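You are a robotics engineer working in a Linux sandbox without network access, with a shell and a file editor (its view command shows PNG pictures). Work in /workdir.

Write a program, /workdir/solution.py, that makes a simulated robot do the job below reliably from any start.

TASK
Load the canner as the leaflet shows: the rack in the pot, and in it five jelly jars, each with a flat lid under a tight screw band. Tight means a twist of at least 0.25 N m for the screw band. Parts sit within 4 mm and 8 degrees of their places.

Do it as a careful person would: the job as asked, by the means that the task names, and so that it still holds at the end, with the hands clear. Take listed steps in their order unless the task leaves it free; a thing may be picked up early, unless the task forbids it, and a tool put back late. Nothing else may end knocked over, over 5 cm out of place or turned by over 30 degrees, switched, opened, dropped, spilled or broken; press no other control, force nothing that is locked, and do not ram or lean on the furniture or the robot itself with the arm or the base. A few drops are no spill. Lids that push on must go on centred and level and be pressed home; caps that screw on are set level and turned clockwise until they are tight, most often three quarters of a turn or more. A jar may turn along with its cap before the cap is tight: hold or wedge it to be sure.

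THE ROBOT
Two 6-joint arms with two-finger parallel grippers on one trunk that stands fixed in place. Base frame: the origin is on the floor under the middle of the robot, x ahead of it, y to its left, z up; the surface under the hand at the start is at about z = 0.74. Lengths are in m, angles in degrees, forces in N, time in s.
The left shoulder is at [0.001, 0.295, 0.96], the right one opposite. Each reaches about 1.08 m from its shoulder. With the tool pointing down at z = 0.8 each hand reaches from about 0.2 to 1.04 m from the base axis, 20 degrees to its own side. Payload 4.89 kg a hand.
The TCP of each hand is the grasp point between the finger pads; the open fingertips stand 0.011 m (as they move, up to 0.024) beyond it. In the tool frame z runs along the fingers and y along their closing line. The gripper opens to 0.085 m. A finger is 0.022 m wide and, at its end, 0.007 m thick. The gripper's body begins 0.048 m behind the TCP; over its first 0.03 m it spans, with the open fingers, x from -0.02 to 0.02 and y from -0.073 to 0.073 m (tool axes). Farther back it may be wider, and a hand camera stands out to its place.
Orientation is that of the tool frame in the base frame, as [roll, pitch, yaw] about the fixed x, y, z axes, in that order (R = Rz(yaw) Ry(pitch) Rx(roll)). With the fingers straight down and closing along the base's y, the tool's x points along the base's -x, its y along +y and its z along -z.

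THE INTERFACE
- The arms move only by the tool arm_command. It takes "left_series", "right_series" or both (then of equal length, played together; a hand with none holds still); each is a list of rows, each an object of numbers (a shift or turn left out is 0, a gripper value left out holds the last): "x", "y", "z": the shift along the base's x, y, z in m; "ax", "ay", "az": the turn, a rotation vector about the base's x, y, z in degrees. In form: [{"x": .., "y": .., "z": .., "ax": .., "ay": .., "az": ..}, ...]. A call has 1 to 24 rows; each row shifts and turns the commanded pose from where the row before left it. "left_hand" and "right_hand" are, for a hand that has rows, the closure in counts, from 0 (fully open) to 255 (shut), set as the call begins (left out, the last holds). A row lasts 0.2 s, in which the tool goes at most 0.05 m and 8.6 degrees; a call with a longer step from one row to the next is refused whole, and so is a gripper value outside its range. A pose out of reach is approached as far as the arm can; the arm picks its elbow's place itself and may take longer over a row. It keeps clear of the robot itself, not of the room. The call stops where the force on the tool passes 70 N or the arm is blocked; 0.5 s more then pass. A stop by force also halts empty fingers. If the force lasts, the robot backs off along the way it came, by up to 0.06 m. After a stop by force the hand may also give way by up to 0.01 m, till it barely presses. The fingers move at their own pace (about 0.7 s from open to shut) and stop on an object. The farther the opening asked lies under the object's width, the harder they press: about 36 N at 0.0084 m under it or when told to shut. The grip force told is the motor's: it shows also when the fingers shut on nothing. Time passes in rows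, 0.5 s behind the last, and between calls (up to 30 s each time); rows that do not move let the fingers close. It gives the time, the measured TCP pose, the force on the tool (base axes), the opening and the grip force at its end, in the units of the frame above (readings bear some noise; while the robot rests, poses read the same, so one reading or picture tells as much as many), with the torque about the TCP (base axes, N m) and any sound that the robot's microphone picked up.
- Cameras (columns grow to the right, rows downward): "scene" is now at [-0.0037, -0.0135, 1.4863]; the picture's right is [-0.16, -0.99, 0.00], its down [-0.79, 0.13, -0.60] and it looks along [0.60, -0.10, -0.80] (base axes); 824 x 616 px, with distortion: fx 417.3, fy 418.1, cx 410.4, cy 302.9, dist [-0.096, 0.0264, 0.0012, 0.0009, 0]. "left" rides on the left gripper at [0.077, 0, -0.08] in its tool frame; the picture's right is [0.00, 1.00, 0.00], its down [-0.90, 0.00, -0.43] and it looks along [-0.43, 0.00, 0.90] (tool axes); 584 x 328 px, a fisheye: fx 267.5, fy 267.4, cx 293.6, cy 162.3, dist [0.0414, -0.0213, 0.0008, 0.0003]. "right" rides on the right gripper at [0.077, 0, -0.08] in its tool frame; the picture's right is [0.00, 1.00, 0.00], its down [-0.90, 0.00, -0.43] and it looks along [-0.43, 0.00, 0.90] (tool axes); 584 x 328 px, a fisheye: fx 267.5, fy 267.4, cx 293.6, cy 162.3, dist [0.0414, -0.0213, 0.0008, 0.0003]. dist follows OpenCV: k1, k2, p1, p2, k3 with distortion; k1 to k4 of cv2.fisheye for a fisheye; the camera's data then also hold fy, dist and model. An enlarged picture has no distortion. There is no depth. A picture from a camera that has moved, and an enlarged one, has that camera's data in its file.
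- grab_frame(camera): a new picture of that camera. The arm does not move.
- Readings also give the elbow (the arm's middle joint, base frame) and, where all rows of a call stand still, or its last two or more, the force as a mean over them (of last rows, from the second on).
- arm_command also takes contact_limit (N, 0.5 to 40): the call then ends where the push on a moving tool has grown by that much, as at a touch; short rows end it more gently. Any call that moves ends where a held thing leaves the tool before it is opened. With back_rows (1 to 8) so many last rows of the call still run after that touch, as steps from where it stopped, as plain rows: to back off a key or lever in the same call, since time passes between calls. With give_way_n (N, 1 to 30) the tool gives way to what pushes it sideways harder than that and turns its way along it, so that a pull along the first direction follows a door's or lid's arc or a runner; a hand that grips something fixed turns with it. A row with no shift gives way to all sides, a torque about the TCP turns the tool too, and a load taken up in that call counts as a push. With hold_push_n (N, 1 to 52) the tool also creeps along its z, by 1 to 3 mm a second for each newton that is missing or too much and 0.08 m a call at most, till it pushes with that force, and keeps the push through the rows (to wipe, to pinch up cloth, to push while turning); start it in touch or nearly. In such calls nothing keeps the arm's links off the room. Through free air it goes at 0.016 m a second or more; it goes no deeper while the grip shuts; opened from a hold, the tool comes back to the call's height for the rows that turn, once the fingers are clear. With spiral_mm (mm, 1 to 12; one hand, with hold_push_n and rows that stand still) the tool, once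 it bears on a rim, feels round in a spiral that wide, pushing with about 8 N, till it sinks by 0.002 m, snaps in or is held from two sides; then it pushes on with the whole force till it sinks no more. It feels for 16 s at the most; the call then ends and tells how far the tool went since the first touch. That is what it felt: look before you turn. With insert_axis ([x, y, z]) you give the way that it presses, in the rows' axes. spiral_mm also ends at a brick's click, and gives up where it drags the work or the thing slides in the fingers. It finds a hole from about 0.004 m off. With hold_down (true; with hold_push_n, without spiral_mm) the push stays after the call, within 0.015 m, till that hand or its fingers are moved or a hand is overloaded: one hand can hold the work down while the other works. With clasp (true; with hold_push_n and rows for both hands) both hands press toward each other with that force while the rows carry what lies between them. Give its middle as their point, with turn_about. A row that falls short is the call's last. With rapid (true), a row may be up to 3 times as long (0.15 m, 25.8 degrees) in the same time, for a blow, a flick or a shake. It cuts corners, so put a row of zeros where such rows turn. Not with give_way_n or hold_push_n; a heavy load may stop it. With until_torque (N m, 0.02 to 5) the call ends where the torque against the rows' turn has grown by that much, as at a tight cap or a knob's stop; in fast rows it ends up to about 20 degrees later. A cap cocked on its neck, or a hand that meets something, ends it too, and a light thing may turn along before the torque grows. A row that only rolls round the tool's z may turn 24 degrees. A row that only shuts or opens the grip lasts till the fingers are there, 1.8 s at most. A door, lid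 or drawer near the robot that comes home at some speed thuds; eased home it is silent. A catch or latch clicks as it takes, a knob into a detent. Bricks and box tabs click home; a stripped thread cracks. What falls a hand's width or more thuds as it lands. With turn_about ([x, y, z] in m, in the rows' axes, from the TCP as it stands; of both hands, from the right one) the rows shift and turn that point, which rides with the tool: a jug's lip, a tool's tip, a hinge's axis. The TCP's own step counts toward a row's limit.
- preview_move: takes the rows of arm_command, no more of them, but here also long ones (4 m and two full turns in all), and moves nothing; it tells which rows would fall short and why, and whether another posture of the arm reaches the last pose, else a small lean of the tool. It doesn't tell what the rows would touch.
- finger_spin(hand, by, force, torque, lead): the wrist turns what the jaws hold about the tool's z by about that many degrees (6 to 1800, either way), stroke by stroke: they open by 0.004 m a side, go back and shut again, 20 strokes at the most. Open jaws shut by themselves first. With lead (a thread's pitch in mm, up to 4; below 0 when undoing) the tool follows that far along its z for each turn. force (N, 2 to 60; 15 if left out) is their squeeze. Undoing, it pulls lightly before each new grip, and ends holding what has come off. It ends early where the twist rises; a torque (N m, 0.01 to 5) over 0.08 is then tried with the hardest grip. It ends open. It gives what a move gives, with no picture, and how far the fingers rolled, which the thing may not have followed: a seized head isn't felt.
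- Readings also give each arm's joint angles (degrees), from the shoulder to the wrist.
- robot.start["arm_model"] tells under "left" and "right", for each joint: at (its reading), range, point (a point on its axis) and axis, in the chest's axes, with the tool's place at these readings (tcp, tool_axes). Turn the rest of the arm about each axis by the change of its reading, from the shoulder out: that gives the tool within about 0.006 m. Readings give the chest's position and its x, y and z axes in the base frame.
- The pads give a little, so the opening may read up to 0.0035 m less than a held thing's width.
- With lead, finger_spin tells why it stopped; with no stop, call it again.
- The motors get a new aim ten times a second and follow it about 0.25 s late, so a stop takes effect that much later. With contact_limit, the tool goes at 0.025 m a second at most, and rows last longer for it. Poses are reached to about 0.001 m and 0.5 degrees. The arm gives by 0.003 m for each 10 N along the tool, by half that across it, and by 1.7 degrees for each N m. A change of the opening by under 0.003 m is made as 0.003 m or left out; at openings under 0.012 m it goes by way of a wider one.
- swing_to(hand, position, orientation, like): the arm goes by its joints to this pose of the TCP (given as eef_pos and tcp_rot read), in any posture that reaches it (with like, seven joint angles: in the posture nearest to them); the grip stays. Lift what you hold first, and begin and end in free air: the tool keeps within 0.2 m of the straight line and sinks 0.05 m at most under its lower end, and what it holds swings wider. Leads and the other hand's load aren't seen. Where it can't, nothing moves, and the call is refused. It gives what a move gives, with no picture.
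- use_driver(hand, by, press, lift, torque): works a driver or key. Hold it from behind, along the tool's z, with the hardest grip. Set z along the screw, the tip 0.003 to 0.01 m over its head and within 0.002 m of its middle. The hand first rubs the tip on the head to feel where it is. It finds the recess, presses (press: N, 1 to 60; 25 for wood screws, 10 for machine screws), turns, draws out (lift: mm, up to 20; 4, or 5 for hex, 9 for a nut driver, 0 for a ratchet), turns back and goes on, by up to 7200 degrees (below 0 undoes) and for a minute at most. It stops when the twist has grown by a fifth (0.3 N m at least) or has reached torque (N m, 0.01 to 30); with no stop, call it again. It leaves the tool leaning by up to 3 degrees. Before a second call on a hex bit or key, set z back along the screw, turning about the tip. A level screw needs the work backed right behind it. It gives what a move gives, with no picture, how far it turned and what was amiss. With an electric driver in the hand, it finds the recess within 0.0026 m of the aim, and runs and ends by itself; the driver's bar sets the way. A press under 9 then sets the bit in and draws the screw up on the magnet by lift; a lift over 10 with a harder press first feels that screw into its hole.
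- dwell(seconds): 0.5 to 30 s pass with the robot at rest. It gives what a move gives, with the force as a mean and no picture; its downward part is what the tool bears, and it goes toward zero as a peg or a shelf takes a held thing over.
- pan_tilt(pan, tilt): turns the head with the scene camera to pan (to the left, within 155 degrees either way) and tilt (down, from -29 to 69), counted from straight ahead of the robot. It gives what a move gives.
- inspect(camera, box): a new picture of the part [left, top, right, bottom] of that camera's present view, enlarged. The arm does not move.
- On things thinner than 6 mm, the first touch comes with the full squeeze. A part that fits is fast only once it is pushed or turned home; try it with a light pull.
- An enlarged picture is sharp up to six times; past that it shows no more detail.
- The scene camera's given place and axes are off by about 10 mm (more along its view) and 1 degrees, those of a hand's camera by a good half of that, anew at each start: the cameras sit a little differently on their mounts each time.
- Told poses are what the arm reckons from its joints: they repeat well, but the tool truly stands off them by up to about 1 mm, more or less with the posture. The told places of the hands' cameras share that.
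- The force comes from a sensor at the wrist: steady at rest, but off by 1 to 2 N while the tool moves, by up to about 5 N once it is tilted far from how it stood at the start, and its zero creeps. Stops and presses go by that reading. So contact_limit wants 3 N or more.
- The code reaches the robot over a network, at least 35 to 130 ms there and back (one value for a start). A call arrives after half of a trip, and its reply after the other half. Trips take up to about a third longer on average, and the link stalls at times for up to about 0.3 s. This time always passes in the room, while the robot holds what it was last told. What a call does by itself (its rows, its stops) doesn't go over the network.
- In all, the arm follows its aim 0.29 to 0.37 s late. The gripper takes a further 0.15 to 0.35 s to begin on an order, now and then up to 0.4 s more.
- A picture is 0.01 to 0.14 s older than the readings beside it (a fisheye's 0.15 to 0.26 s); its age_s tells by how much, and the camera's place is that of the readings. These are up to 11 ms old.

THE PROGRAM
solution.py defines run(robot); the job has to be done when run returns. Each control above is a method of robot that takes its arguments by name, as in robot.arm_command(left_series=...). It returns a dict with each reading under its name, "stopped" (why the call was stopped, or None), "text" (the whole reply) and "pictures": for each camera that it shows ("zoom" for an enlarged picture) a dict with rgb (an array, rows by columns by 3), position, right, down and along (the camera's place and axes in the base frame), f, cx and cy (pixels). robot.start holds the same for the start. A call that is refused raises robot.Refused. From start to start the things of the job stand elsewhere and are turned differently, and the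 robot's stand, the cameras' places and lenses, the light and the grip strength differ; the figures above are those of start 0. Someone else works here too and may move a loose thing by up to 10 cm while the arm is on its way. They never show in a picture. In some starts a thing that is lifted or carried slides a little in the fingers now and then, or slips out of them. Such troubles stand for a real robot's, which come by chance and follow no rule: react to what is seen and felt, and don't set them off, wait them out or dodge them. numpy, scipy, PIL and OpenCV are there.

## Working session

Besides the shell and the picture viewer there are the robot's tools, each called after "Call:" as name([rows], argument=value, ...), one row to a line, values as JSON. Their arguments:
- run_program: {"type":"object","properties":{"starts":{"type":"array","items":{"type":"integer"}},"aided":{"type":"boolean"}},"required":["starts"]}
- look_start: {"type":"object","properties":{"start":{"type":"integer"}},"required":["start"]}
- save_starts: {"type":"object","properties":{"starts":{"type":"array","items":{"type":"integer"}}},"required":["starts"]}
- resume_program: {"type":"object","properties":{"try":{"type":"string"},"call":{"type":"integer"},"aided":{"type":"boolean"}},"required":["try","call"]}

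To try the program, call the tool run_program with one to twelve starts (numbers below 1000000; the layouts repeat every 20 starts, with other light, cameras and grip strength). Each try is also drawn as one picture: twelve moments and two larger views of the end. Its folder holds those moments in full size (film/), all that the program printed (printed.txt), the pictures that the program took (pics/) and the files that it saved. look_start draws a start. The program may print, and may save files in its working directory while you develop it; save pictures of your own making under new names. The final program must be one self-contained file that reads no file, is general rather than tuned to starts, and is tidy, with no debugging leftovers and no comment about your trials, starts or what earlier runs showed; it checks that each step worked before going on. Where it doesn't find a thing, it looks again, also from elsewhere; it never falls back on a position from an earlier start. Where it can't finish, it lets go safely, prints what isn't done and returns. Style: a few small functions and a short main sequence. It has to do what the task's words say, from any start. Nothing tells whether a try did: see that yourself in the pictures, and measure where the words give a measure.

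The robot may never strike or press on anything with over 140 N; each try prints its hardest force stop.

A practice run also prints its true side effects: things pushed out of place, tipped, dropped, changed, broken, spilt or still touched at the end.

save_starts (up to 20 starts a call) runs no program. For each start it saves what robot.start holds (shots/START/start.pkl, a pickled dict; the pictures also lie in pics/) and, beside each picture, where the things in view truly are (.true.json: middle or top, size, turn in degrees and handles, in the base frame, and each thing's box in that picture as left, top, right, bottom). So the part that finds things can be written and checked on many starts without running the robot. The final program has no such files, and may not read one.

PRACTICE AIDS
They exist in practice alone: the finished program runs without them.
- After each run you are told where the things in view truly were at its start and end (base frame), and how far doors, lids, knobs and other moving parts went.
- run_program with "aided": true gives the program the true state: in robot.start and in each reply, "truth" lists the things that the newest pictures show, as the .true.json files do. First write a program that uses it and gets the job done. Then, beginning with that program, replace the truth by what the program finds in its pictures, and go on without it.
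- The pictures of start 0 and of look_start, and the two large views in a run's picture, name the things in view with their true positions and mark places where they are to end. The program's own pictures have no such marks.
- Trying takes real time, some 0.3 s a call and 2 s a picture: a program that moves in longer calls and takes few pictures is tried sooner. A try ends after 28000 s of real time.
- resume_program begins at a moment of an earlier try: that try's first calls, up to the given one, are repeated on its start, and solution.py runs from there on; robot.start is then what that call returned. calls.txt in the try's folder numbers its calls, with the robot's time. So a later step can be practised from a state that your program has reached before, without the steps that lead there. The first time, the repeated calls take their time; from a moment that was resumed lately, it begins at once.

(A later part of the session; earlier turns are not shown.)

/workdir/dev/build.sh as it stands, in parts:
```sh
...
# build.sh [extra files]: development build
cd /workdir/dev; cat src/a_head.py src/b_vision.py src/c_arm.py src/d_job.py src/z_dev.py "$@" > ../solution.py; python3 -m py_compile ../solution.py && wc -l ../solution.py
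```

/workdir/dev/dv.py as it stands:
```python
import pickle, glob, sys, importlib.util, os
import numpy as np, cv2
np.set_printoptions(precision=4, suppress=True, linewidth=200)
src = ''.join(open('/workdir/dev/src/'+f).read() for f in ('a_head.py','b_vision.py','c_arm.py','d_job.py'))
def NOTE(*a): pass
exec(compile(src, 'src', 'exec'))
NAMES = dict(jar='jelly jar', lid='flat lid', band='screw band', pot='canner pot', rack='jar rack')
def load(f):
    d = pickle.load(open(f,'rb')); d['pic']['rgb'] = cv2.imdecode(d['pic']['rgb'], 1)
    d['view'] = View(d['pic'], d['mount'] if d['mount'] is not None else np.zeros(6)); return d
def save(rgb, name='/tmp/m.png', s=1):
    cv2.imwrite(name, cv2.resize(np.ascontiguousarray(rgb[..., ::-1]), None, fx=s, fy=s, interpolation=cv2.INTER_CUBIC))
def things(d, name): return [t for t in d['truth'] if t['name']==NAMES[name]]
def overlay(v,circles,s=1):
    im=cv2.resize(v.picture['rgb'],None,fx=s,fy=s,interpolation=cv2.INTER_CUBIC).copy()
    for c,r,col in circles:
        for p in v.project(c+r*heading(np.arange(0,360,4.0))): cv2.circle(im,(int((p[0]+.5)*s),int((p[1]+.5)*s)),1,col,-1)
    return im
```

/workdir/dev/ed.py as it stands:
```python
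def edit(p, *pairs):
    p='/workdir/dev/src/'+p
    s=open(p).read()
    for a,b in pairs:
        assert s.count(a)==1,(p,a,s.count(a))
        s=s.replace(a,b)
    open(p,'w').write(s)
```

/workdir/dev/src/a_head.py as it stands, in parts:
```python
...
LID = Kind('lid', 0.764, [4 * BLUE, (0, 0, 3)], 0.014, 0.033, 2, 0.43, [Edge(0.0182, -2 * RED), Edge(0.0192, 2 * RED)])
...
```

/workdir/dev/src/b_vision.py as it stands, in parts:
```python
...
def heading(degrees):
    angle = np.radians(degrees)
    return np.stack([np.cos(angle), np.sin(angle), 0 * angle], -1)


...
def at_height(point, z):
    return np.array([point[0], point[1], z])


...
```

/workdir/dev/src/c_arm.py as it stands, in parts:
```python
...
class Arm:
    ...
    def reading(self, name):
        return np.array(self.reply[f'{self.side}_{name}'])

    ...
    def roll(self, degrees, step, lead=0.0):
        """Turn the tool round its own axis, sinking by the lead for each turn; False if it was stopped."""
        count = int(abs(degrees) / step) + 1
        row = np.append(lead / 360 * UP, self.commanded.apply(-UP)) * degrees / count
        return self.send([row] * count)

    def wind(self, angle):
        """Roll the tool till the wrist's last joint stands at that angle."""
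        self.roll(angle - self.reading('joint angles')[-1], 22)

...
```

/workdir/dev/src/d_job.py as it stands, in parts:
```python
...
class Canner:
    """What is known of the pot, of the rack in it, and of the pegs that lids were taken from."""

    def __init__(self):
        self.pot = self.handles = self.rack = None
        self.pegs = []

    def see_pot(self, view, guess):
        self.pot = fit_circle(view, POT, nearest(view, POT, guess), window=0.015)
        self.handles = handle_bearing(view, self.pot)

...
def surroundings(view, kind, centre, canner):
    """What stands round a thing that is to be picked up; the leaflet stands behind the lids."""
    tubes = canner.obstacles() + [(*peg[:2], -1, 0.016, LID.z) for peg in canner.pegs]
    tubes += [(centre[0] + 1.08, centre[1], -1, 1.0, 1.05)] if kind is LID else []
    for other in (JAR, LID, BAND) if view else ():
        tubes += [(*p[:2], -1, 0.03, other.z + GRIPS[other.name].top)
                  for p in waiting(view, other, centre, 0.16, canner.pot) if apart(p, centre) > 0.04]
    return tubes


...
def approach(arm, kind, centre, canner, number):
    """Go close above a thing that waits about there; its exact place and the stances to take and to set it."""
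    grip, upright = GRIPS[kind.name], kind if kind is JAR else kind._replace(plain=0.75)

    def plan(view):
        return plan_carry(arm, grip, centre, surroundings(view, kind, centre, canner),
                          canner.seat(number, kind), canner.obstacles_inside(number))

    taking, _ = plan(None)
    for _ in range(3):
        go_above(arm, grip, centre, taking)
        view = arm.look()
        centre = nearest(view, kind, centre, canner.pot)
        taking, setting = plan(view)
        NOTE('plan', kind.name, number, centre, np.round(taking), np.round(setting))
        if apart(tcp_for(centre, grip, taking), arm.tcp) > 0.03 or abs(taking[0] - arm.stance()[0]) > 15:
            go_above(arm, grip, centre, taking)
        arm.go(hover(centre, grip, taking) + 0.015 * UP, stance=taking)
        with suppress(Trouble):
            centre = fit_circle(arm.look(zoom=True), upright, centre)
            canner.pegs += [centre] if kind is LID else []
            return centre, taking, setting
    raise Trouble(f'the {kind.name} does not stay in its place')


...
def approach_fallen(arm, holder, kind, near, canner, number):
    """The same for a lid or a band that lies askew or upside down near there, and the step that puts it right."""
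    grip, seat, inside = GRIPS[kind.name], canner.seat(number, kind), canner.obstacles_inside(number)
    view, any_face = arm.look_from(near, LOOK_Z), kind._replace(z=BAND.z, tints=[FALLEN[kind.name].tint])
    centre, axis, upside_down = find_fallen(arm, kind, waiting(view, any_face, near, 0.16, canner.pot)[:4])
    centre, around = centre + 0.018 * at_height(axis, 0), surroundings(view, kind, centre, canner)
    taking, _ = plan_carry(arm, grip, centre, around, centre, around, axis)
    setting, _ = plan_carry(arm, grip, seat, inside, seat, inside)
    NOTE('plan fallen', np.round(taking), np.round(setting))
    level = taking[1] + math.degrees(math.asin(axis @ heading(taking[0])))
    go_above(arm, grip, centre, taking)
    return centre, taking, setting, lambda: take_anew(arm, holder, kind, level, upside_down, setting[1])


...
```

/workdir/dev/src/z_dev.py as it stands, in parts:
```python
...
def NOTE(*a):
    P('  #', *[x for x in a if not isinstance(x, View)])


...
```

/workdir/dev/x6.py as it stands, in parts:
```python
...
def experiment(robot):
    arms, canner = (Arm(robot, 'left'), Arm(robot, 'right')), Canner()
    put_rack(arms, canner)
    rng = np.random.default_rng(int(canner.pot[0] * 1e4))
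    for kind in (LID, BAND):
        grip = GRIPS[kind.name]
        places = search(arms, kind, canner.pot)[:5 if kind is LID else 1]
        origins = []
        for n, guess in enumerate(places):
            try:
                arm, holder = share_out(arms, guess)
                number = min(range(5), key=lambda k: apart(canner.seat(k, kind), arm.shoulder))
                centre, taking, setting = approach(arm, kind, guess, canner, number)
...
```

```bash
cd /workdir; grep -n -A45 "plan band" runs/027_start32/log.txt | head -70 | cut -c1-220; echo; grep -n -A24 "plan band" runs/027_start2/log.txt | head -30 | cut -c1-220;  sed -n 289,297p runs/027_start17/calls.txt | cut -c1-500
```

```text
399:  # plan band 0 [0.65   0.5475 0.756 ] [-25.   0.] [-24.   0.]
400- 317  476.8 l 4  [0.6497, 0.548, 0.7989] d [-0.3  0.5 -0.1] [180.0, -0.2, 154.8] F [-0.3, 0.4, 0.4] T [-0.04, -0.05, 0.0] w 0.0699 0.1   
401- 318 PIC left insp experiment/approach
402-     fit band  [0.6511 0.5469 0.756 ] sup 0.90 spot [1.56] err(away,side,z) [-0.3  0.9  0. ] tilt 0
403- 319  478.1 l 2 {'hand': 46} [0.6513, 0.5462, 0.7845] d [ 0.2 -0.7  0.5] [179.8, 0.2, 155.3] F [-0.2, 0.5, 0.8] T [-0.07, -0.04, -0.01] w 0.0699 0.1   
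404- 320  479.9 l 5 {'contact_limit': 4} [0.6509, 0.5471, 0.765] d [-0.2  0.2 -0.5] [179.8, 0.2, 155.3] F [-0.3, 0.8, 0.7] T [-0.12, -0.05, 0.01] w 0.0699 0.1   
405- 321  481.2 l 1 {'hand': 106} [0.6509, 0.5471, 0.765] d [0. 0. 0.] [180.0, -0.2, 155.3] F [-0.17, 0.66, 0.72] T [-0.08, -0.05, 0.01] w 0.0593 17.5   
406- 322  483.0 l 5  [0.6513, 0.5474, 0.9251] d [0.4 0.3 0.1] [-179.7, 0.1, 155.3] F [-0.6, 0.4, 0.2] T [-0.04, -0.11, -0.01] w 0.0593 17.0   
407- 323  486.6 l 14  [0.599, 0.0008, 1.0499] d [-0.1 -0.9  0.5] [179.9, 8.0, 116.6] F [-1.1, 0.8, 0.6] T [-0.09, -0.15, 0.01] w 0.0593 16.5   
408- 324  490.0 r 13 {'hand': 0} [0.5221, -0.039, 1.032] d [-0.1 -0.1  0. ] [-121.5, 89.7, -95.1] F [-3.9, -1.4, 1.7] T [-0.24, 0.12, -0.01] w 0.0853 0.1   
409- 325  492.3 r 8  [0.5222, -0.0392, 1.0318] d [ 0.1 -0.2 -0.2] [89.1, -81.7, 117.8] F [-3.7, -1.1, 1.6] T [-0.23, 0.1, -0.05] w 0.0853 0.0   
410- 326  494.1 r 5  [0.5896, -0.0045, 1.0322] d [0.3 0.9 0.2] [89.0, -81.6, 117.8] F [-4.6, -1.4, 1.3] T [-0.23, 0.06, -0.07] w 0.0853 0.2   
411- 327  496.4 r 1 {'hand': 106} [0.5901, -0.0059, 1.0325] d [ 0.5 -1.4  0.3] [88.4, -81.6, 118.4] F [-4.32, -3.62, 1.53] T [-0.26, 0.13, -0.26] w 0.0593 19.7   
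412- 328  497.7 l 1 {'hand': 46} [0.5992, 0.0012, 1.0497] d [ 0.2  0.4 -0.2] [179.8, 7.8, 116.4] F [-0.71, 1.36, 0.62] T [-0.09, -0.11, -0.01] w 0.0705 0.1   
413- 329  499.5 l 5  [0.5961, 0.0062, 1.0894] d [-0.6  0.2  0.1] [179.8, 7.9, 116.4] F [-0.4, 0.5, 0.2] T [-0.06, -0.07, -0.01] w 0.0705 0.0   
414- 330  500.9 l 3  [0.5999, 0.0002, 1.1494] d [-0.1  0.2 -0.1] [179.8, 0.1, 116.7] F [0.4, 0.8, -0.4] T [-0.11, 0.03, -0.02] w 0.0705 0.0   
415- 331  501.8 r 8  [0.5899, -0.005, 1.0323] d [-0.2  0.9 -0.2] [88.7, -85.3, 118.4] F [-3.8, -1.2, 1.4] T [-0.24, 0.08, -0.05] w 0.0593 19.9  ['right hand out of reach, approached as far as the arm can'] 
416- 332  503.2 l 3  [0.6008, -0.0004, 1.0832] d [ 0.8 -0.4  0.2] [-179.7, 0.0, 116.7] F [0.0, 0.6, 0.6] T [-0.09, 0.0, 0.01] w 0.0705 0.1   
417- 333 PIC left insp experiment/take_anew
418-     fit band {'free_height': True} [0.5995 0.003  1.0445] sup 0.90 spot [1.56] err(away,side,z) [-2.4 -0.4  3.5] tilt 5
419- 334 PIC left grab experiment/take_anew/STATE
420-   TRUE band [0.601, 0.001, 1.033] y-109 t5 | pot [0.781, 0.01, 0.79] y-91 t0 | rack [0.781, 0.011, 0.814] y53 t0 
421- 335  504.7 l 2 {'hand': 46} [0.5989, 0.0036, 1.0728] d [-0.6  0.6  0.3] [179.8, 0.2, 116.7] F [0.1, 0.7, 1.1] T [-0.08, 0.0, 0.01] w 0.0705 0.0   
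422- 336  506.5 l 5 {'contact_limit': 4} [0.6003, 0.0022, 1.054] d [ 0.8 -0.8  0. ] [179.8, 0.2, 116.7] F [0.4, 0.6, 0.9] T [-0.09, 0.05, -0.01] w 0.0705 0.0   
423- 337  507.8 l 1 {'hand': 106} [0.6003, 0.0021, 1.0541] d [ 0.  -0.1  0.1] [-179.7, 0.0, 116.7] F [-0.62, 0.36, 0.92] T [-0.13, 0.01, -0.02] w 0.0593 17.5   
424- 338  509.4 r 1 {'hand': 0} [0.5894, -0.0048, 1.0322] d [-0.5  0.2 -0.1] [88.8, -85.2, 118.3] F [-3.5, -1.14, 1.2] T [-0.25, 0.12, -0.03] w 0.0853 0.1   
425- 339  511.2 r 5  [0.5221, -0.0381, 1.0318] d [-0.2  0.3 -0.4] [88.9, -85.2, 118.2] F [-3.5, -1.1, 1.0] T [-0.2, 0.04, -0.05] w 0.0853 0.0   
426- 340  512.1 r 8  [0.5223, -0.038, 1.0318] d [0.2 0.1 0. ] [88.9, -85.2, 118.2] F [-3.5, -0.9, 1.2] T [-0.22, 0.07, -0.07] w 0.0853 0.0  ['right hand out of reach, approached as far as the arm can'] 
427- 341  513.1 r 24  [0.5206, -0.0501, 1.0338] d [ 70.6 369.9 -66.2] [122.3, -84.9, 88.9] F [-3.4, -0.6, 1.3] T [-0.23, 0.06, -0.13] w 0.0853 0.1  ['right hand out of reach, approached as far as the arm can'] 
428- 342  518.7 r 23  [0.4501, -0.4198, 1.0995] d [ 0.1  0.2 -0.5] [-180.0, 0.1, -179.9] F [-0.3, -0.2, 0.6] T [0.02, -0.03, 0.0] w 0.0853 0.1   
429- 343  522.3 l 14  [0.6506, 0.5475, 0.9253] d [-0.3  0.4  0.3] [179.6, -0.2, 154.7] F [-0.1, 0.4, 0.5] T [-0.05, -0.03, 0.0] w 0.0593 17.5   
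430- 344  524.1 l 5  [0.6513, 0.5466, 0.7748] d [ 0.4 -0.5 -0.2] [-179.9, 0.0, 154.7] F [-0.2, 0.8, 0.9] T [-0.12, -0.01, 0.01] w 0.0593 17.4   
431- 345  525.2 l 1 {'hand': 46} [0.6513, 0.5467, 0.7747] d [ 0.   0.1 -0.1] [-179.9, 0.0, 154.7] F [-0.13, 0.89, 0.85] T [-0.14, 0.02, 0.01] w 0.0699 0.1   
432- 346  527.0 l 5  [0.6512, 0.5463, 0.9248] d [-0.1 -0.4 -0.2] [-179.9, 0.0, 154.7] F [-0.2, 0.2, 0.1] T [-0.01, -0.03, -0.01] w 0.0705 0.0   
433- 347  528.2 l 2 {'hand': 46} [0.6512, 0.5472, 0.9247] d [ 0.1  0.3 -0.3] [-179.9, 0.0, 155.2] F [-0.2, 0.5, 0.5] T [-0.06, -0.03, 0.0] w 0.0705 0.1   
434- 348 PIC left grab experiment/recover/approach
435:  # plan band 0 [0.6511 0.5469 0.756 ] [-25.   0.] [-24.   0.]
436- 349  530.0 l 4  [0.6511, 0.5469, 0.7994] d [-0.  -0.   0.4] [179.8, 0.0, 154.7] F [-0.2, 0.4, 1.1] T [-0.06, -0.03, 0.0] w 0.0699 0.1   
437- 350 PIC left insp experiment/recover/approach
438-     fit band  [0.6538 0.5461 0.756 ] sup 0.88 spot [1.62] err(away,side,z) [0.7 0.4 0. ] tilt 0
439- 351  531.3 l 2 {'hand': 46} [0.6534, 0.546, 0.7842] d [-0.4 -0.1  0.2] [-179.8, 0.2, 155.2] F [-0.4, 0.4, 0.8] T [-0.08, -0.06, 0.01] w 0.0705 0.1   
440- 352  533.1 l 5 {'contact_limit': 4} [0.6543, 0.5459, 0.7653] d [ 0.5 -0.2 -0.2] [179.8, 0.0, 155.2] F [-0.3, 0.9, 0.6] T [-0.12, -0.06, 0.02] w 0.0699 0.1   
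441- 353  534.7 l 1 {'hand': 106} [0.6543, 0.5459, 0.7654] d [0.  0.  0.1] [179.8, 0.0, 155.2] F [0.08, 0.7, 0.73] T [-0.12, 0.02, 0.02] w 0.0593 16.5   
442- 354  536.5 l 5  [0.6534, 0.5461, 0.9249] d [-0.9  0.2 -0.1] [-179.8, 0.2, 155.2] F [-0.4, 0.6, -0.4] T [-0.07, -0.09, -0.01] w 0.0593 16.3   
443- 355  539.6 l 12  [0.7188, 0.0576, 0.9246] d [ 0.9 -0.1 -0.4] [-179.9, -0.1, 156.3] F [0.0, 0.6, 0.6] T [-0.08, -0.01, 0.0] w 0.0593 16.3   
444- 356 PIC left insp experiment/recover
445-     fit band {'free_height': True} [0.7183 0.0589 0.9156] sup 0.99 spot [1.62] err(away,side,z) [-0.1  1.   0.6] tilt 0
446-RESULT band plain [-0.5  1.3  0.5] sup 0.99
447- 357  541.2 l 3  [0.7194, 0.0578, 0.8706] d [0.6 0.2 0.6] [179.6, -0.2, 156.3] F [0.0, 0.5, 0.4] T [-0.07, -0.02, -0.01] w 0.0593 16.5   
448- 358  542.6 l 1 {'hand': 46} [0.7194, 0.0579, 0.8705] d [ 0.   0.1 -0.1] [179.7, -0.2, 156.3] F [-0.1, 0.57, 0.59] T [-0.13, -0.01, -0.01] w 0.0705 0.0   
449- 359  544.0 l 3  [0.719, 0.0578, 0.9248] d [-0.4 -0.1 -0.2] [-179.9, 0.0, 156.3] F [-0.3, 0.4, -0.6] T [-0.06, -0.06, -0.02] w 0.0705 0.1   
450- 360  547.1 l 12  [0.4495, 0.4195, 1.0998] d [-0.5 -0.5 -0.2] [-179.9, -0.1, 179.9] F [-0.5, 0.6, 0.1] T [-0.09, -0.08, -0.02] w 0.0705 0.1   
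451-real time 2610.4791786670685 cpu 15.313546339

390:  # plan band 4 [0.445 0.35  0.756] [-20.   0.] [-22.   0.]
391- 314  461.7 l 4  [0.4452, 0.3497, 0.7988] d [ 0.2 -0.3 -0.2] [-179.8, -0.3, 159.6] F [-0.2, -0.1, -0.2] T [0.02, -0.04, 0.0] w 0.0699 0.1   
392- 315 PIC left insp experiment/approach
393-     fit band  [0.448  0.3483 0.756 ] sup 0.89 spot [2.16] err(away,side,z) [ 1.1 -0.3  0. ] tilt 0
394- 316  463.1 l 2 {'hand': 46} [0.4483, 0.3482, 0.7841] d [ 0.3 -0.1  0.1] [-180.0, 0.3, 159.6] F [0.4, 0.6, 0.3] T [-0.07, 0.08, 0.01] w 0.0699 0.1   
395- 317  464.9 l 5 {'contact_limit': 4} [0.4478, 0.3486, 0.7653] d [-0.2  0.3 -0.2] [-180.0, 0.3, 159.6] F [0.7, -0.1, 0.3] T [0.02, 0.1, 0.02] w 0.0699 0.1   
396- 318  466.3 l 1 {'hand': 106} [0.4479, 0.3487, 0.7655] d [0.1 0.1 0.2] [179.9, 0.3, 159.6] F [0.92, -0.13, 0.59] T [0.06, 0.08, 0.01] w 0.0589 23.2   
397- 319  468.1 l 5  [0.448, 0.3486, 0.9254] d [ 0.1 -0.1  0.4] [-180.0, 0.3, 159.6] F [1.0, -0.7, -0.4] T [0.09, 0.12, -0.01] w 0.0589 23.4   
398- 320  470.8 l 10  [0.5995, 0.0018, 1.0494] d [0.4 0.1 0. ] [180.0, 7.9, 116.7] F [0.9, 0.1, -0.3] T [-0.01, 0.11, -0.04] w 0.0581 28.5   
399- 321  474.2 r 13 {'hand': 0} [0.5222, -0.0395, 1.0315] d [ 0.  -0.6 -0.5] [164.9, 89.7, -168.4] F [-3.9, -3.9, -0.3] T [0.04, 0.01, 0.29] w 0.0853 0.1   
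400- 322  476.6 r 8  [0.5231, -0.0398, 1.0315] d [ 0.9 -0.3  0. ] [92.1, -82.1, 114.3] F [-4.4, -3.6, -0.1] T [0.02, 0.04, 0.24] w 0.0853 0.1   
401- 323  478.4 r 5  [0.5887, -0.0055, 1.0313] d [-0.6 -0.1 -0.7] [92.1, -81.9, 114.2] F [-4.3, -3.9, -0.1] T [0.01, 0.05, 0.28] w 0.0853 0.1   
402- 324  480.7 r 1 {'hand': 106} [0.5886, -0.0052, 1.0312] d [-0.1  0.3 -0.1] [92.1, -81.9, 114.4] F [-5.69, -3.29, -0.24] T [0.1, -0.18, 0.44] w 0.0581 28.4   
403- 325  482.1 l 1 {'hand': 46} [0.5991, 0.0022, 1.0491] d [-0.4  0.4 -0.3] [179.9, 7.9, 116.7] F [2.1, -0.02, 0.24] T [-0.01, 0.12, -0.04] w 0.0705 0.0   
404- 326  483.9 l 5  [0.5968, 0.0069, 1.0891] d [ 0.2 -0.2  0.4] [179.9, 7.9, 116.7] F [0.7, 0.3, -0.1] T [-0.03, 0.08, -0.03] w 0.0705 0.0   
405- 327  485.3 l 3  [0.5997, 0.0006, 1.1493] d [-0.3  0.6 -0.2] [-179.8, 0.1, 116.7] F [0.9, 0.5, -0.4] T [-0.06, 0.12, -0.02] w 0.0705 0.1   
406- 328  486.3 r 8  [0.5893, -0.005, 1.0312] d [0.7 0.2 0. ] [95.9, -85.3, 110.6] F [-3.7, -3.9, -0.3] T [0.03, 0.02, 0.32] w 0.0581 28.9  ['right hand out of reach, approached as far as the arm can'] 
407- 329  487.7 l 3  [0.6003, -0.0004, 1.0829] d [ 0.3 -0.4 -0.1] [-179.8, 0.1, 116.7] F [1.1, -0.2, -0.1] T [0.04, 0.15, 0.03] w 0.0705 0.1   
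408- 330 PIC left insp experiment/take_anew
409-     fit band {'free_height': True} [0.6008 0.0023 1.0459] sup 0.91 spot [2.16] err(away,side,z) [-1.2  0.5  2.9] tilt 4
410- 331 PIC left grab experiment/take_anew/STATE
411-   TRUE band [0.601, 0.001, 1.035] y-142 t4 | pot [0.641, 0.017, 0.79] y-94 t0 | rack [0.641, 0.017, 0.814] y122 t0 
412- 332  489.3 l 2 {'hand': 46} [0.6011, 0.0022, 1.0741] d [ 0.3 -0.1  0.2] [180.0, -0.4, 116.7] F [0.8, 0.1, 0.2] T [-0.01, 0.1, 0.0] w 0.0705 0.1   
413- 333  491.1 l 5 {'contact_limit': 4} [0.6005, 0.0023, 1.055] d [-0.3 -0.  -0.4] [-180.0, -0.3, 116.7] F [0.8, -0.5, 0.6] T [0.08, 0.11, 0.01] w 0.0705 0.0   
414- 334  492.5 l 1 {'hand': 106} [0.6003, 0.0023, 1.0552] d [-0.2  0.   0.2] [179.5, -0.2, 116.7] F [1.02, -0.36, 0.81] T [0.15, 0.02, 0.11] w 0.0581 23.5   
289 423.1 s arm_command
290 425.4 s arm_command
291 427.1 s arm_command
292 429.2 s arm_command
293 430.5 s arm_command
294 432.2 s arm_command
295 433.5 s arm_command
296 434.4 s arm_command
297 435.7 s arm_command
```

```bash
cd /workdir/dev; cat > e4.py <<'EOF'
from ed import edit
edit('c_arm.py',
("""        \"\"\"Roll the tool till the wrist's last joint stands at that angle.\"\"\"
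        self.roll(angle - self.reading('joint angles')[-1], 22)""",
"""        \"\"\"Roll the tool till the wrist is wound by that angle from the middle of its range.\"\"\"
        self.roll(angle - self.sign * self.reading('joint angles')[-1], 22)"""))
edit('d_job.py',
("""    \"\"\"What is known of the pot, of the rack in it, and of the pegs that lids were taken from.\"\"\"
""", """    \"\"\"What is known of the pot, of the rack in it, and of spots on the table that the fingers should shun.\"\"\"
"""),
("        self.pegs = []", "        self.bumps = []"),
("[(*peg[:2], -1, 0.016, LID.z) for peg in canner.pegs]", "[(*bump[:2], -1, 0.016, LID.z) for bump in canner.bumps]"),
("            canner.pegs += [centre] if kind is LID else []", "            canner.bumps += [centre] if kind is LID else []  # its peg stays there"),
("""    centre, around = centre + 0.018 * at_height(axis, 0), surroundings(view, kind, centre, canner)
""", """    centre, around = centre + at_height(0.018 * axis, -0.0012), surroundings(view, kind, centre, canner)
"""),
("""    NOTE('plan fallen', np.round(taking), np.round(setting))
""", """    NOTE('plan fallen', np.round(taking), np.round(setting))
    canner.bumps += [centre + 0.036 * heading(taking[0] + side) for side in (-90, 90)]  # a second try comes from elsewhere
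"""))
EOF
python3 e4.py; sed -e 's/for kind in (LID, BAND):/for kind in (BAND,):/' x6.py > x7.py; ./build.sh x7.py; cat build.sh; cat ed.py
```

```text
1251 ../solution.py
#!/bin/bash
# build.sh [extra files]: development build
cd /workdir/dev; cat src/a_head.py src/b_vision.py src/c_arm.py src/d_job.py src/z_dev.py "$@" > ../solution.py; python3 -m py_compile ../solution.py && wc -l ../solution.py
def edit(p, *pairs):
    p='/workdir/dev/src/'+p
    s=open(p).read()
    for a,b in pairs:
        assert s.count(a)==1,(p,a,s.count(a))
        s=s.replace(a,b)
    open(p,'w').write(s)
```

Call:
run_program(starts=[17,2,6], aided=true)

```text
start 17: the program ran to its end; ended at 196 s after 128 calls; force stops 0; side effects: none; picture: runs/028_start17/film.png
truly, at the start (base frame, m): canner pot middle [0.807, -0.067, 0.79], turned -99.0 degrees; jar rack middle [0.899, 0.375, 0.81], turned -103.0 degrees; jelly jar middle [0.593, -0.171, 0.779], turned -94.0 degrees; flat lid middle [0.916, -0.338, 0.763], turned -90.0 degrees; jelly jar middle [0.6, -0.255, 0.779], turned -95.0 degrees; flat lid middle [0.916, -0.423, 0.763], turned -90.0 degrees; jelly jar middle [0.704, -0.359, 0.779], turned -172.0 degrees; flat lid middle [0.916, -0.508, 0.763], turned -90.0 degrees; jelly jar middle [0.749, -0.618, 0.779], turned -140.0 degrees; flat lid middle [0.832, -0.38, 0.763], turned -90.0 degrees; jelly jar middle [0.692, -0.477, 0.779], turned 53.0 degrees; flat lid middle [0.832, -0.466, 0.763], turned -90.0 degrees; screw band middle [0.599, -0.021, 0.748], turned -96.0 degrees; screw band middle [0.608, 0.073, 0.748], turned -96.0 degrees; screw band middle [0.594, 0.161, 0.748], turned -90.0 degrees; screw band middle [0.624, 0.259, 0.748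], turned -99.0 degrees
truly, at the end (base frame, m):

start 2: the program ran to its end; ended at 213 s after 132 calls; force stops 0; side effects: none; picture: runs/028_start2/film.png
truly, at the start (base frame, m): canner pot middle [0.641, 0.017, 0.79], turned -94.0 degrees; jar rack middle [0.665, 0.414, 0.81], turned 143.0 degrees; jelly jar middle [0.452, -0.021, 0.779], turned 17.0 degrees; flat lid middle [0.722, -0.205, 0.763], turned -90.0 degrees; jelly jar middle [0.509, -0.203, 0.779], turned -106.0 degrees; flat lid middle [0.722, -0.29, 0.763], turned -90.0 degrees; jelly jar middle [0.484, -0.332, 0.779], turned -129.0 degrees; flat lid middle [0.722, -0.375, 0.763], turned -90.0 degrees; jelly jar middle [0.635, -0.468, 0.779], turned -63.0 degrees; flat lid middle [0.638, -0.247, 0.763], turned -90.0 degrees; jelly jar middle [0.538, -0.497, 0.779], turned 9.0 degrees; flat lid middle [0.638, -0.333, 0.763], turned -90.0 degrees; screw band middle [0.43, 0.074, 0.748], turned -92.0 degrees; screw band middle [0.452, 0.154, 0.748], turned -100.0 degrees; screw band middle [0.441, 0.244, 0.748], turned -102.0 degrees; screw band middle [0.447, 0.349, 0.748], turned -94.0 degrees
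truly, at the end (base frame, m): canner pot middle [0.641, 0.017, 0.79], turned -94.0 degrees; jar rack middle [0.64, 0.017, 0.814], turned 121.0 degrees; jelly jar middle [0.452, -0.021, 0.779], turned 17.0 degrees; flat lid middle [0.722, -0.205, 0.763], turned -90.0 degrees; jelly jar middle [0.509, -0.203, 0.779], turned -106.0 degrees; flat lid middle [0.722, -0.29, 0.763], turned -90.0 degrees; jelly jar middle [0.484, -0.332, 0.779], turned -129.0 degrees; flat lid middle [0.722, -0.375, 0.763], turned -90.0 degrees; jelly jar middle [0.635, -0.468, 0.779], turned -63.0 degrees; flat lid middle [0.638, -0.247, 0.763], turned -90.0 degrees; jelly jar middle [0.538, -0.497, 0.779], turned 9.0 degrees; flat lid middle [0.638, -0.333, 0.763], turned -90.0 degrees; screw band middle [0.43, 0.074, 0.748], turned -92.0 degrees; screw band middle [0.452, 0.154, 0.748], turned -100.0 degrees; screw band middle [0.441, 0.244, 0.748], turned -102.0 degrees; screw band middle [0.45, 0.349, 0.748], turned -134.0 degrees

start 6: the program ran to its end; ended at 210 s after 130 calls; force stops 0; side effects: none; picture: runs/028_start6/film.png
truly, at the start (base frame, m): canner pot middle [0.759, 0.062, 0.79], turned -85.0 degrees; jar rack middle [0.826, 0.384, 0.81], turned -89.0 degrees; jelly jar middle [0.548, -0.041, 0.779], turned -114.0 degrees; flat lid middle [0.819, -0.196, 0.763], turned -90.0 degrees; jelly jar middle [0.519, -0.211, 0.779], turned -5.0 degrees; flat lid middle [0.819, -0.281, 0.763], turned -90.0 degrees; jelly jar middle [0.649, -0.239, 0.779], turned -70.0 degrees; flat lid middle [0.818, -0.366, 0.763], turned -90.0 degrees; jelly jar middle [0.637, -0.355, 0.779], turned -135.0 degrees; flat lid middle [0.735, -0.238,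 0.763], turned -90.0 degrees; jelly jar middle [0.68, -0.471, 0.779], turned 43.0 degrees; flat lid middle [0.734, -0.324, 0.763], turned -90.0 degrees; screw band middle [0.537, 0.083, 0.748], turned -180.0 degrees; screw band middle [0.552, 0.16, 0.748], turned -90.0 degrees; screw band middle [0.651, 0.332, 0.748], turned -70.0 degrees; screw band middle [0.564, 0.357, 0.748], turned 8.0 degrees
truly, at the end (base frame, m):
```

```bash
cd /workdir; for s in 17 2 6; do echo "== $s"; grep -E "^(RESULT|TROUBLE|   approach)|# fallen|# plan fallen|# trouble|TRUE|out of reach" runs/028_start$s/log.txt | cut -c1-150; done
```

```text
== 17
   TRUE band [0.601, -0.001, 1.032] y-178 t179 | pot [0.807, -0.067, 0.79] y-99 t0 | rack [0.807, -0.066, 0.814] y-99 t0 
   approach the band does not stay in its place
  # fallen [0.6292 0.3614 0.756 ] 0.84 0.64 [0.6293 0.3626 0.7563] lean 1 False
  # plan fallen [43.  0.] [118.   0.]
   TRUE pot [0.807, -0.067, 0.79] y-99 t0 | rack [0.807, -0.066, 0.814] y-99 t0 
RESULT band fallen [-0.3  0.3  0.3] sup 0.90
== 2
   TRUE band [0.601, 0.001, 1.032] y-174 t180 | pot [0.641, 0.017, 0.79] y-94 t0 | rack [0.64, 0.017, 0.814] y121 t0 
   approach the band does not stay in its place
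  # fallen [0.4282 0.4857 0.756 ] 0.79 0.65 [0.4304 0.4877 0.7567] lean 6 False
  # plan fallen [11.  0.] [123.   0.]
   TRUE pot [0.641, 0.017, 0.79] y-94 t0 | rack [0.64, 0.017, 0.814] y121 t0 
RESULT band fallen [ 1.7 -5.   1.9] sup 0.78
== 6
   TRUE band [0.601, 0.0, 1.033] y93 t179 | pot [0.759, 0.062, 0.79] y-85 t0 | rack [0.759, 0.063, 0.814] y-85 t0 
   approach the band does not stay in its place
  # fallen [0.5838 0.4679 0.756 ] 0.88 0.62 [0.5866 0.4697 0.7569] lean 1 False
  # plan fallen [20.  0.] [134.   0.]
   TRUE pot [0.759, 0.062, 0.79] y-85 t0 | rack [0.759, 0.063, 0.814] y-85 t0 
RESULT band fallen [-1.1  0.4  0.3] sup 0.91
```

```bash
cd /workdir; cat dev/c2.py; cat dev/c7.py; for s in 17 2 6; do grep -E "PIC|fit band|# plan" runs/028_start$s/log.txt | tail -22 | cut -c1-170; echo; done
```

```text
from dv import *
import re
ims=[]
for run in sorted(glob.glob('../runs/026*')):
    L=open(run+'/log.txt').read().split('\n')
    for i,l in enumerate(L):
        if l.startswith('DROP lid'):
            n=[int(x.split()[0]) for x in L[i:i+12] if 'PIC' in x and 'insp' in x][:1]
            for k in n:
                d=load(run+'/v%04d.pkl'%k); im=cv2.resize(d['pic']['rgb'],(330,330),interpolation=cv2.INTER_AREA)
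                cv2.putText(im,run[-7:]+' %d'%k,(5,20),0,0.6,(0,0,255),2); ims.append(im)
while len(ims)%5: ims.append(0*ims[0])
save(np.vstack([np.hstack(ims[i:i+5]) for i in range(0,len(ims),5)]))
from dv import *
import dv
cases=[]
for run in sorted(glob.glob('../runs/026*')):
    L=open(run+'/log.txt').read().split('\n')
    for i,l in enumerate(L):
        if l.startswith('DROP band'):
            n=[int(x.split()[0]) for x in L[i:i+12] if 'PIC' in x and 'insp' in x][:2]
            if len(n)==2: cases.append((run,n))
G=BAND.edges[2]
V={'a':[Edge(0.027),Edge(0.029),Edge(0.0215,-GOLD,rise=-0.015),G._replace(rise=-0.008)],
   'b':[Edge(0.027),Edge(0.0215,-GOLD,rise=-0.015),G._replace(rise=-0.008)],
   'c':[Edge(0.027),Edge(0.029),Edge(0.0215,rise=-0.015),Edge(0.0215,-GOLD,rise=-0.015,gap=0.003)]}
T={'a':BAND.edges[:2]+[G._replace(rise=-0.008)],'b':BAND.edges[:2]+[Edge(0.0215,-GOLD,gap=0.003)]}
for run,n in cases:
    ds=[load(run+'/v%04d.pkl'%k) for k in n]; views=[d['view'] for d in ds]
    g=waiting(views[0],BAND,np.array(ds[0]['p']),0.09)[0]
    out=[]
    for v in views:
        fit_circle(v,BAND._replace(plain=0),g); out.append('%.2f'%dv.SUP[0])
    for k,e in [*T.items(),*V.items()]:
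        s,c,a=fit_leaning(views,e,g); out.append('| %s %.2f %2.0f° %.1f'%(k,s,np.degrees(np.arccos(a[2])),(c[2]-0.756)*1000))
    print(run[-7:],n[0],*out)
  64 PIC left grab experiment/take_anew/STATE
  77 PIC left grab experiment/recover/approach
  # plan band 2 [0.6267 0.2589 0.756 ] [-33.   0.] [-32.   0.]
  79 PIC left insp experiment/recover/approach
     fit band FAILS near [0.6267 0.2589 0.756 ] sup 0.63
  82 PIC left grab experiment/recover/approach
  # plan band 2 [0.6267 0.2589 0.756 ] [-33.   0.] [-32.   0.]
  84 PIC left insp experiment/recover/approach
     fit band FAILS near [0.6267 0.2589 0.756 ] sup 0.66
  87 PIC left grab experiment/recover/approach
  # plan band 2 [0.6267 0.2589 0.756 ] [-33.   0.] [-32.   0.]
  89 PIC left insp experiment/recover/approach
     fit band FAILS near [0.6267 0.2589 0.756 ] sup 0.65
  92 PIC left grab recover/approach_fallen/look_from
  94 PIC left insp approach_fallen/find_fallen/look_from
  97 PIC left insp approach_fallen/find_fallen/look_from
  # plan fallen [43.  0.] [118.   0.]
 114 PIC left insp recover/<lambda>/take_anew
     fit band {'free_height': True} [0.6003 0.0012 1.0411] sup 0.92 spot [2.02] err(away,side,z) [-18.5  12.3 285.1] tilt 0
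 115 PIC left grab <lambda>/take_anew/STATE
 124 PIC left insp experiment/recover
     fit band {'free_height': True} [ 0.7513 -0.0104  0.9164] sup 0.90 spot [2.02] err(away,side,z) [ -70.7 -135.3  160.4] tilt 0

  67 PIC left grab experiment/take_anew/STATE
  80 PIC left grab experiment/recover/approach
  # plan band 4 [0.4482 0.3482 0.756 ] [-26.   0.] [-27.   0.]
  82 PIC left insp experiment/recover/approach
     fit band FAILS near [0.4482 0.3482 0.756 ] sup 0.58
  85 PIC left grab experiment/recover/approach
  # plan band 4 [0.4482 0.3482 0.756 ] [-26.   0.] [-27.   0.]
  87 PIC left insp experiment/recover/approach
     fit band FAILS near [0.4482 0.3482 0.756 ] sup 0.58
  90 PIC left grab experiment/recover/approach
  # plan band 4 [0.4482 0.3482 0.756 ] [-26.   0.] [-27.   0.]
  92 PIC left insp experiment/recover/approach
     fit band FAILS near [0.4482 0.3482 0.756 ] sup 0.59
  95 PIC left grab recover/approach_fallen/look_from
  97 PIC left insp approach_fallen/find_fallen/look_from
 100 PIC left insp approach_fallen/find_fallen/look_from
  # plan fallen [11.  0.] [123.   0.]
 117 PIC left insp recover/<lambda>/take_anew
     fit band {'free_height': True} [ 0.6011 -0.0004  1.0394] sup 0.78 spot [2.23] err(away,side,z) [144.9 117.6 283.4] tilt 0
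 118 PIC left grab <lambda>/take_anew/STATE
 128 PIC left insp experiment/recover
     fit band {'free_height': True} [0.5815 0.0615 0.9171] sup 0.78 spot [2.23] err(away,side,z) [ -94.9 -118.7  161.1] tilt 0

  65 PIC left grab experiment/take_anew/STATE
  78 PIC left grab experiment/recover/approach
  # plan band 2 [0.5638 0.3579 0.756 ] [-17.   0.] [-16.   0.]
  80 PIC left insp experiment/recover/approach
     fit band FAILS near [0.5638 0.3579 0.756 ] sup 0.60
  83 PIC left grab experiment/recover/approach
  # plan band 2 [0.5638 0.3604 0.756 ] [-16.   0.] [-16.   0.]
  85 PIC left insp experiment/recover/approach
     fit band FAILS near [0.5638 0.3604 0.756 ] sup 0.60
  88 PIC left grab experiment/recover/approach
  # plan band 2 [0.5638 0.3604 0.756 ] [-16.   0.] [-16.   0.]
  90 PIC left insp experiment/recover/approach
     fit band FAILS near [0.5638 0.3604 0.756 ] sup 0.61
  93 PIC left grab recover/approach_fallen/look_from
  95 PIC left insp approach_fallen/find_fallen/look_from
  98 PIC left insp approach_fallen/find_fallen/look_from
  # plan fallen [20.  0.] [134.   0.]
 115 PIC left insp recover/<lambda>/take_anew
     fit band {'free_height': True} [0.5998 0.0002 1.0414] sup 0.95 spot [2.33] err(away,side,z) [103.   13.4 285.4] tilt 0
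 116 PIC left grab <lambda>/take_anew/STATE
 126 PIC left insp experiment/recover
     fit band {'free_height': True} [0.6912 0.1033 0.9162] sup 0.91 spot [2.33] err(away,side,z) [-141.2  -51.4  160.2] tilt 0
```

```bash
cd /workdir/dev; cat > c8.py <<'EOF'
from dv import *
import sys
ims=[]
for a in sys.argv[1:]:
    run,ns=a.split(':')
    for k in map(int,ns.split(',')):
        d=load('../runs/'+run+'/v%04d.pkl'%k); im=d['pic']['rgb']; im=cv2.resize(im,(int(480*im.shape[1]/im.shape[0]),480),interpolation=cv2.INTER_AREA)
        cv2.putText(im,run[-7:]+' %d'%k,(5,20),0,0.6,(0,0,255),2); ims.append(im)
rows=[];cur=[]
for im in ims:
    if sum(i.shape[1] for i in cur)+im.shape[1]>1450: rows.append(cur);cur=[]
    cur.append(im)
rows.append(cur)
W=max(sum(i.shape[1] for i in r) for r in rows)
save(np.vstack([np.pad(np.hstack(r),((0,0),(0,W-sum(i.shape[1] for i in r)),(0,0))) for r in rows]))
EOF
python3 c8.py 028_start2:92,97,100,117,128 028_start6:126; sed -n '/plan fallen/,$p' ../runs/028_start2/log.txt | cut -c1-200
```

```text
  # plan fallen [11.  0.] [123.   0.]
 101  156.2 l 3  [0.4295, 0.4854, 0.9244] d [ 0.2  0.1 -0.6] [-179.9, -0.3, -99.3] F [0.4, 0.4, -0.8] T [-0.04, 0.04, -0.02] w 0.0697 0.0   
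 102  158.9 l 10 {'hand': 46} [0.4284, 0.4875, 0.9254] d [-0.1  0.1  0.4] [179.9, 0.2, -168.6] F [1.2, -0.2, -0.2] T [0.03, 0.16, -0.01] w 0.0697 0.0   
 103  160.7 l 5 {'hand': 46} [0.4278, 0.4872, 0.7835] d [-0.7 -0.2 -0. ] [179.9, 0.2, -168.5] F [0.4, -0.4, 0.5] T [0.06, 0.07, 0.01] w 0.0697 0.1   
 104  162.5 l 5 {'contact_limit': 4} [0.4291, 0.4875, 0.765] d [ 0.6  0.1 -0. ] [179.9, 0.2, -168.5] F [0.2, 0.1, -0.4] T [-0.01, 0.03, 0.01] w 0.0697 0.0   
 105  164.6 l 1 {'hand': 106} [0.4291, 0.4875, 0.7651] d [0.  0.  0.1] [179.9, 0.2, -168.5] F [0.26, 0.32, -0.29] T [-0.07, 0.04, 0.01] w 0.0581 28.1   
 106  166.4 l 5  [0.4288, 0.4878, 0.925] d [-0.3  0.3  0. ] [-179.8, 0.0, -168.5] F [0.6, -0.6, -0.1] T [0.1, 0.09, -0.02] w 0.0581 28.6   
 107  169.8 l 13  [0.6012, -0.0025, 1.0494] d [ 0.5 -1.2 -0. ] [179.9, -6.3, 116.5] F [0.2, 0.2, 0.1] T [-0.02, 0.05, 0.01] w 0.0581 28.3   
 108  173.3 r 13 {'hand': 0} [0.5225, -0.0385, 1.0316] d [ 0.3  0.4 -0.4] [13.5, 89.8, 40.0] F [-4.4, -4.1, -0.2] T [0.03, 0.03, 0.3] w 0.0848 0.2   
 109  174.3 r 1  [0.5229, -0.0386, 1.0318] d [ 0.4 -0.1  0.2] [11.9, 89.8, 38.4] F [-4.6, -4.0, 0.0] T [0.01, 0.05, 0.28] w 0.0848 0.0   
 110  176.1 r 5  [0.5892, -0.0053, 1.0319] d [-0.1  0.1 -0.1] [11.8, 89.8, 38.3] F [-4.9, -3.8, -0.3] T [0.03, 0.01, 0.23] w 0.0848 0.0   
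 111  177.7 r 1 {'hand': 106} [0.5896, -0.0065, 1.0318] d [ 0.4 -1.2 -0.1] [11.9, 89.8, 38.2] F [-4.51, -5.94, -0.45] T [0.06, -0.08, 0.22] w 0.0591 23.8   
 112  179.1 l 1 {'hand': 46} [0.601, -0.0023, 1.0496] d [-0.2  0.2  0.2] [-179.9, -6.0, 116.5] F [0.31, 1.22, -0.36] T [-0.06, 0.09, 0.01] w 0.0705 0.2   
 113  180.9 l 5  [0.6024, -0.0057, 1.0895] d [-0.5  0.3  0.1] [-179.9, -6.0, 116.5] F [0.1, -0.2, 0.1] T [0.04, 0.01, -0.02] w 0.0705 0.0   
 114  182.3 l 3  [0.6006, 0.0001, 1.1491] d [ 0.6  0.1 -0.4] [179.9, -0.3, 116.6] F [0.8, -0.2, -0.7] T [0.02, 0.12, -0.02] w 0.0705 0.0   
 115  183.2 r 1  [0.5892, -0.0053, 1.0319] d [-0.4  1.2  0.1] [11.8, 89.8, 38.3] F [-4.52, -3.99, -0.18] T [0.02, 0.03, 0.31] w 0.0591 23.5   
 116  184.6 l 3  [0.5999, -0.0001, 1.0833] d [-0.1 -0.1  0.3] [179.9, -0.3, 116.6] F [0.6, 0.0, 0.2] T [0.0, 0.07, 0.01] w 0.0705 0.0   
 117 PIC left insp recover/<lambda>/take_anew
     fit band {'free_height': True} [ 0.6011 -0.0004  1.0394] sup 0.78 spot [2.23] err(away,side,z) [144.9 117.6 283.4] tilt 0
 118 PIC left grab <lambda>/take_anew/STATE
   TRUE pot [0.641, 0.017, 0.79] y-94 t0 | rack [0.64, 0.017, 0.814] y121 t0 
 119  186.2 l 2 {'hand': 46} [0.6011, 0.0001, 1.0671] d [-0.   0.5 -0.3] [-179.9, 0.2, 116.6] F [0.5, -0.3, 0.4] T [0.06, 0.06, 0.01] w 0.0705 0.0   
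 120  188.0 l 5 {'contact_limit': 4} [0.601, -0.0009, 1.0494] d [-0.1 -0.5  0.5] [-179.9, 0.2, 116.6] F [0.6, 0.1, 0.6] T [-0.01, 0.09, 0.01] w 0.0705 0.1   
 121  189.4 l 1 {'hand': 106} [0.601, -0.0009, 1.0495] d [0.  0.  0.1] [-179.9, 0.2, 116.6] F [0.85, 0.22, 0.63] T [0.02, 0.03, 0.01] w 0.0581 23.3   
 122  191.0 r 1 {'hand': 0} [0.5891, -0.0054, 1.0319] d [-0.1 -0.1  0. ] [13.4, 89.8, 39.9] F [-4.64, -4.05, -0.24] T [0.02, 0.03, 0.3] w 0.0853 0.2   
 123  192.8 r 5  [0.5219, -0.0392, 1.0323] d [-0.1 -0.2  0.4] [14.1, 89.8, 40.7] F [-4.3, -3.4, -0.1] T [0.02, 0.03, 0.22] w 0.0853 0.0   
 124  193.8 r 1  [0.522, -0.0392, 1.0322] d [ 0.1  0.  -0.1] [13.5, 89.8, 40.0] F [-4.4, -3.6, -0.5] T [0.05, -0.01, 0.25] w 0.0853 0.1   
 125  197.2 r 13  [0.4494, -0.4196, 1.0999] d [-0.6  0.4 -0.1] [179.7, -0.2, -179.8] F [0.1, 0.2, 0.1] T [-0.02, 0.02, 0.0] w 0.0853 0.0   
 126  202.8 l 24  [0.5798, 0.0664, 0.9244] d [-0.7 -1.1 -0.6] [179.8, -0.1, -56.8] F [0.3, -0.1, -0.3] T [0.02, 0.04, -0.01] w 0.0581 23.3   
 127  203.8 l 1  [0.5798, 0.0665, 0.9247] d [0.  0.1 0.3] [179.8, -0.1, -56.8] F [0.2, -0.14, -0.09] T [0.03, 0.0, 0.0] w 0.0581 23.4   
 128 PIC left insp experiment/recover
     fit band {'free_height': True} [0.5815 0.0615 0.9171] sup 0.78 spot [2.23] err(away,side,z) [ -94.9 -118.7  161.1] tilt 0
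RESULT band fallen [ 1.7 -5.   1.9] sup 0.78
 129  205.5 l 3  [0.579, 0.0664, 0.8698] d [-0.8 -0.1 -0.2] [-179.9, -0.2, -56.8] F [0.8, 0.1, 0.4] T [0.01, 0.11, 0.0] w 0.0581 23.3   
 130  206.9 l 1 {'hand': 46} [0.5791, 0.0664, 0.8698] d [0.1 0.  0. ] [-179.9, -0.2, -56.8] F [0.63, 0.05, 0.26] T [0.01, 0.08, 0.0] w 0.0705 0.1   
 131  208.3 l 3  [0.5792, 0.0664, 0.9249] d [ 0.1  0.  -0.1] [-179.9, -0.2, -56.8] F [1.2, -0.2, -0.2] T [0.03, 0.18, -0.01] w 0.0705 0.0   
 132  212.5 l 17  [0.4495, 0.4194, 1.0993] d [-0.5 -0.6 -0.7] [-179.9, 0.2, -179.6] F [0.4, 0.3, -0.2] T [-0.03, 0.04, 0.0] w 0.0705 0.1   
real time 911.0369846820831 cpu 6.502866984
```

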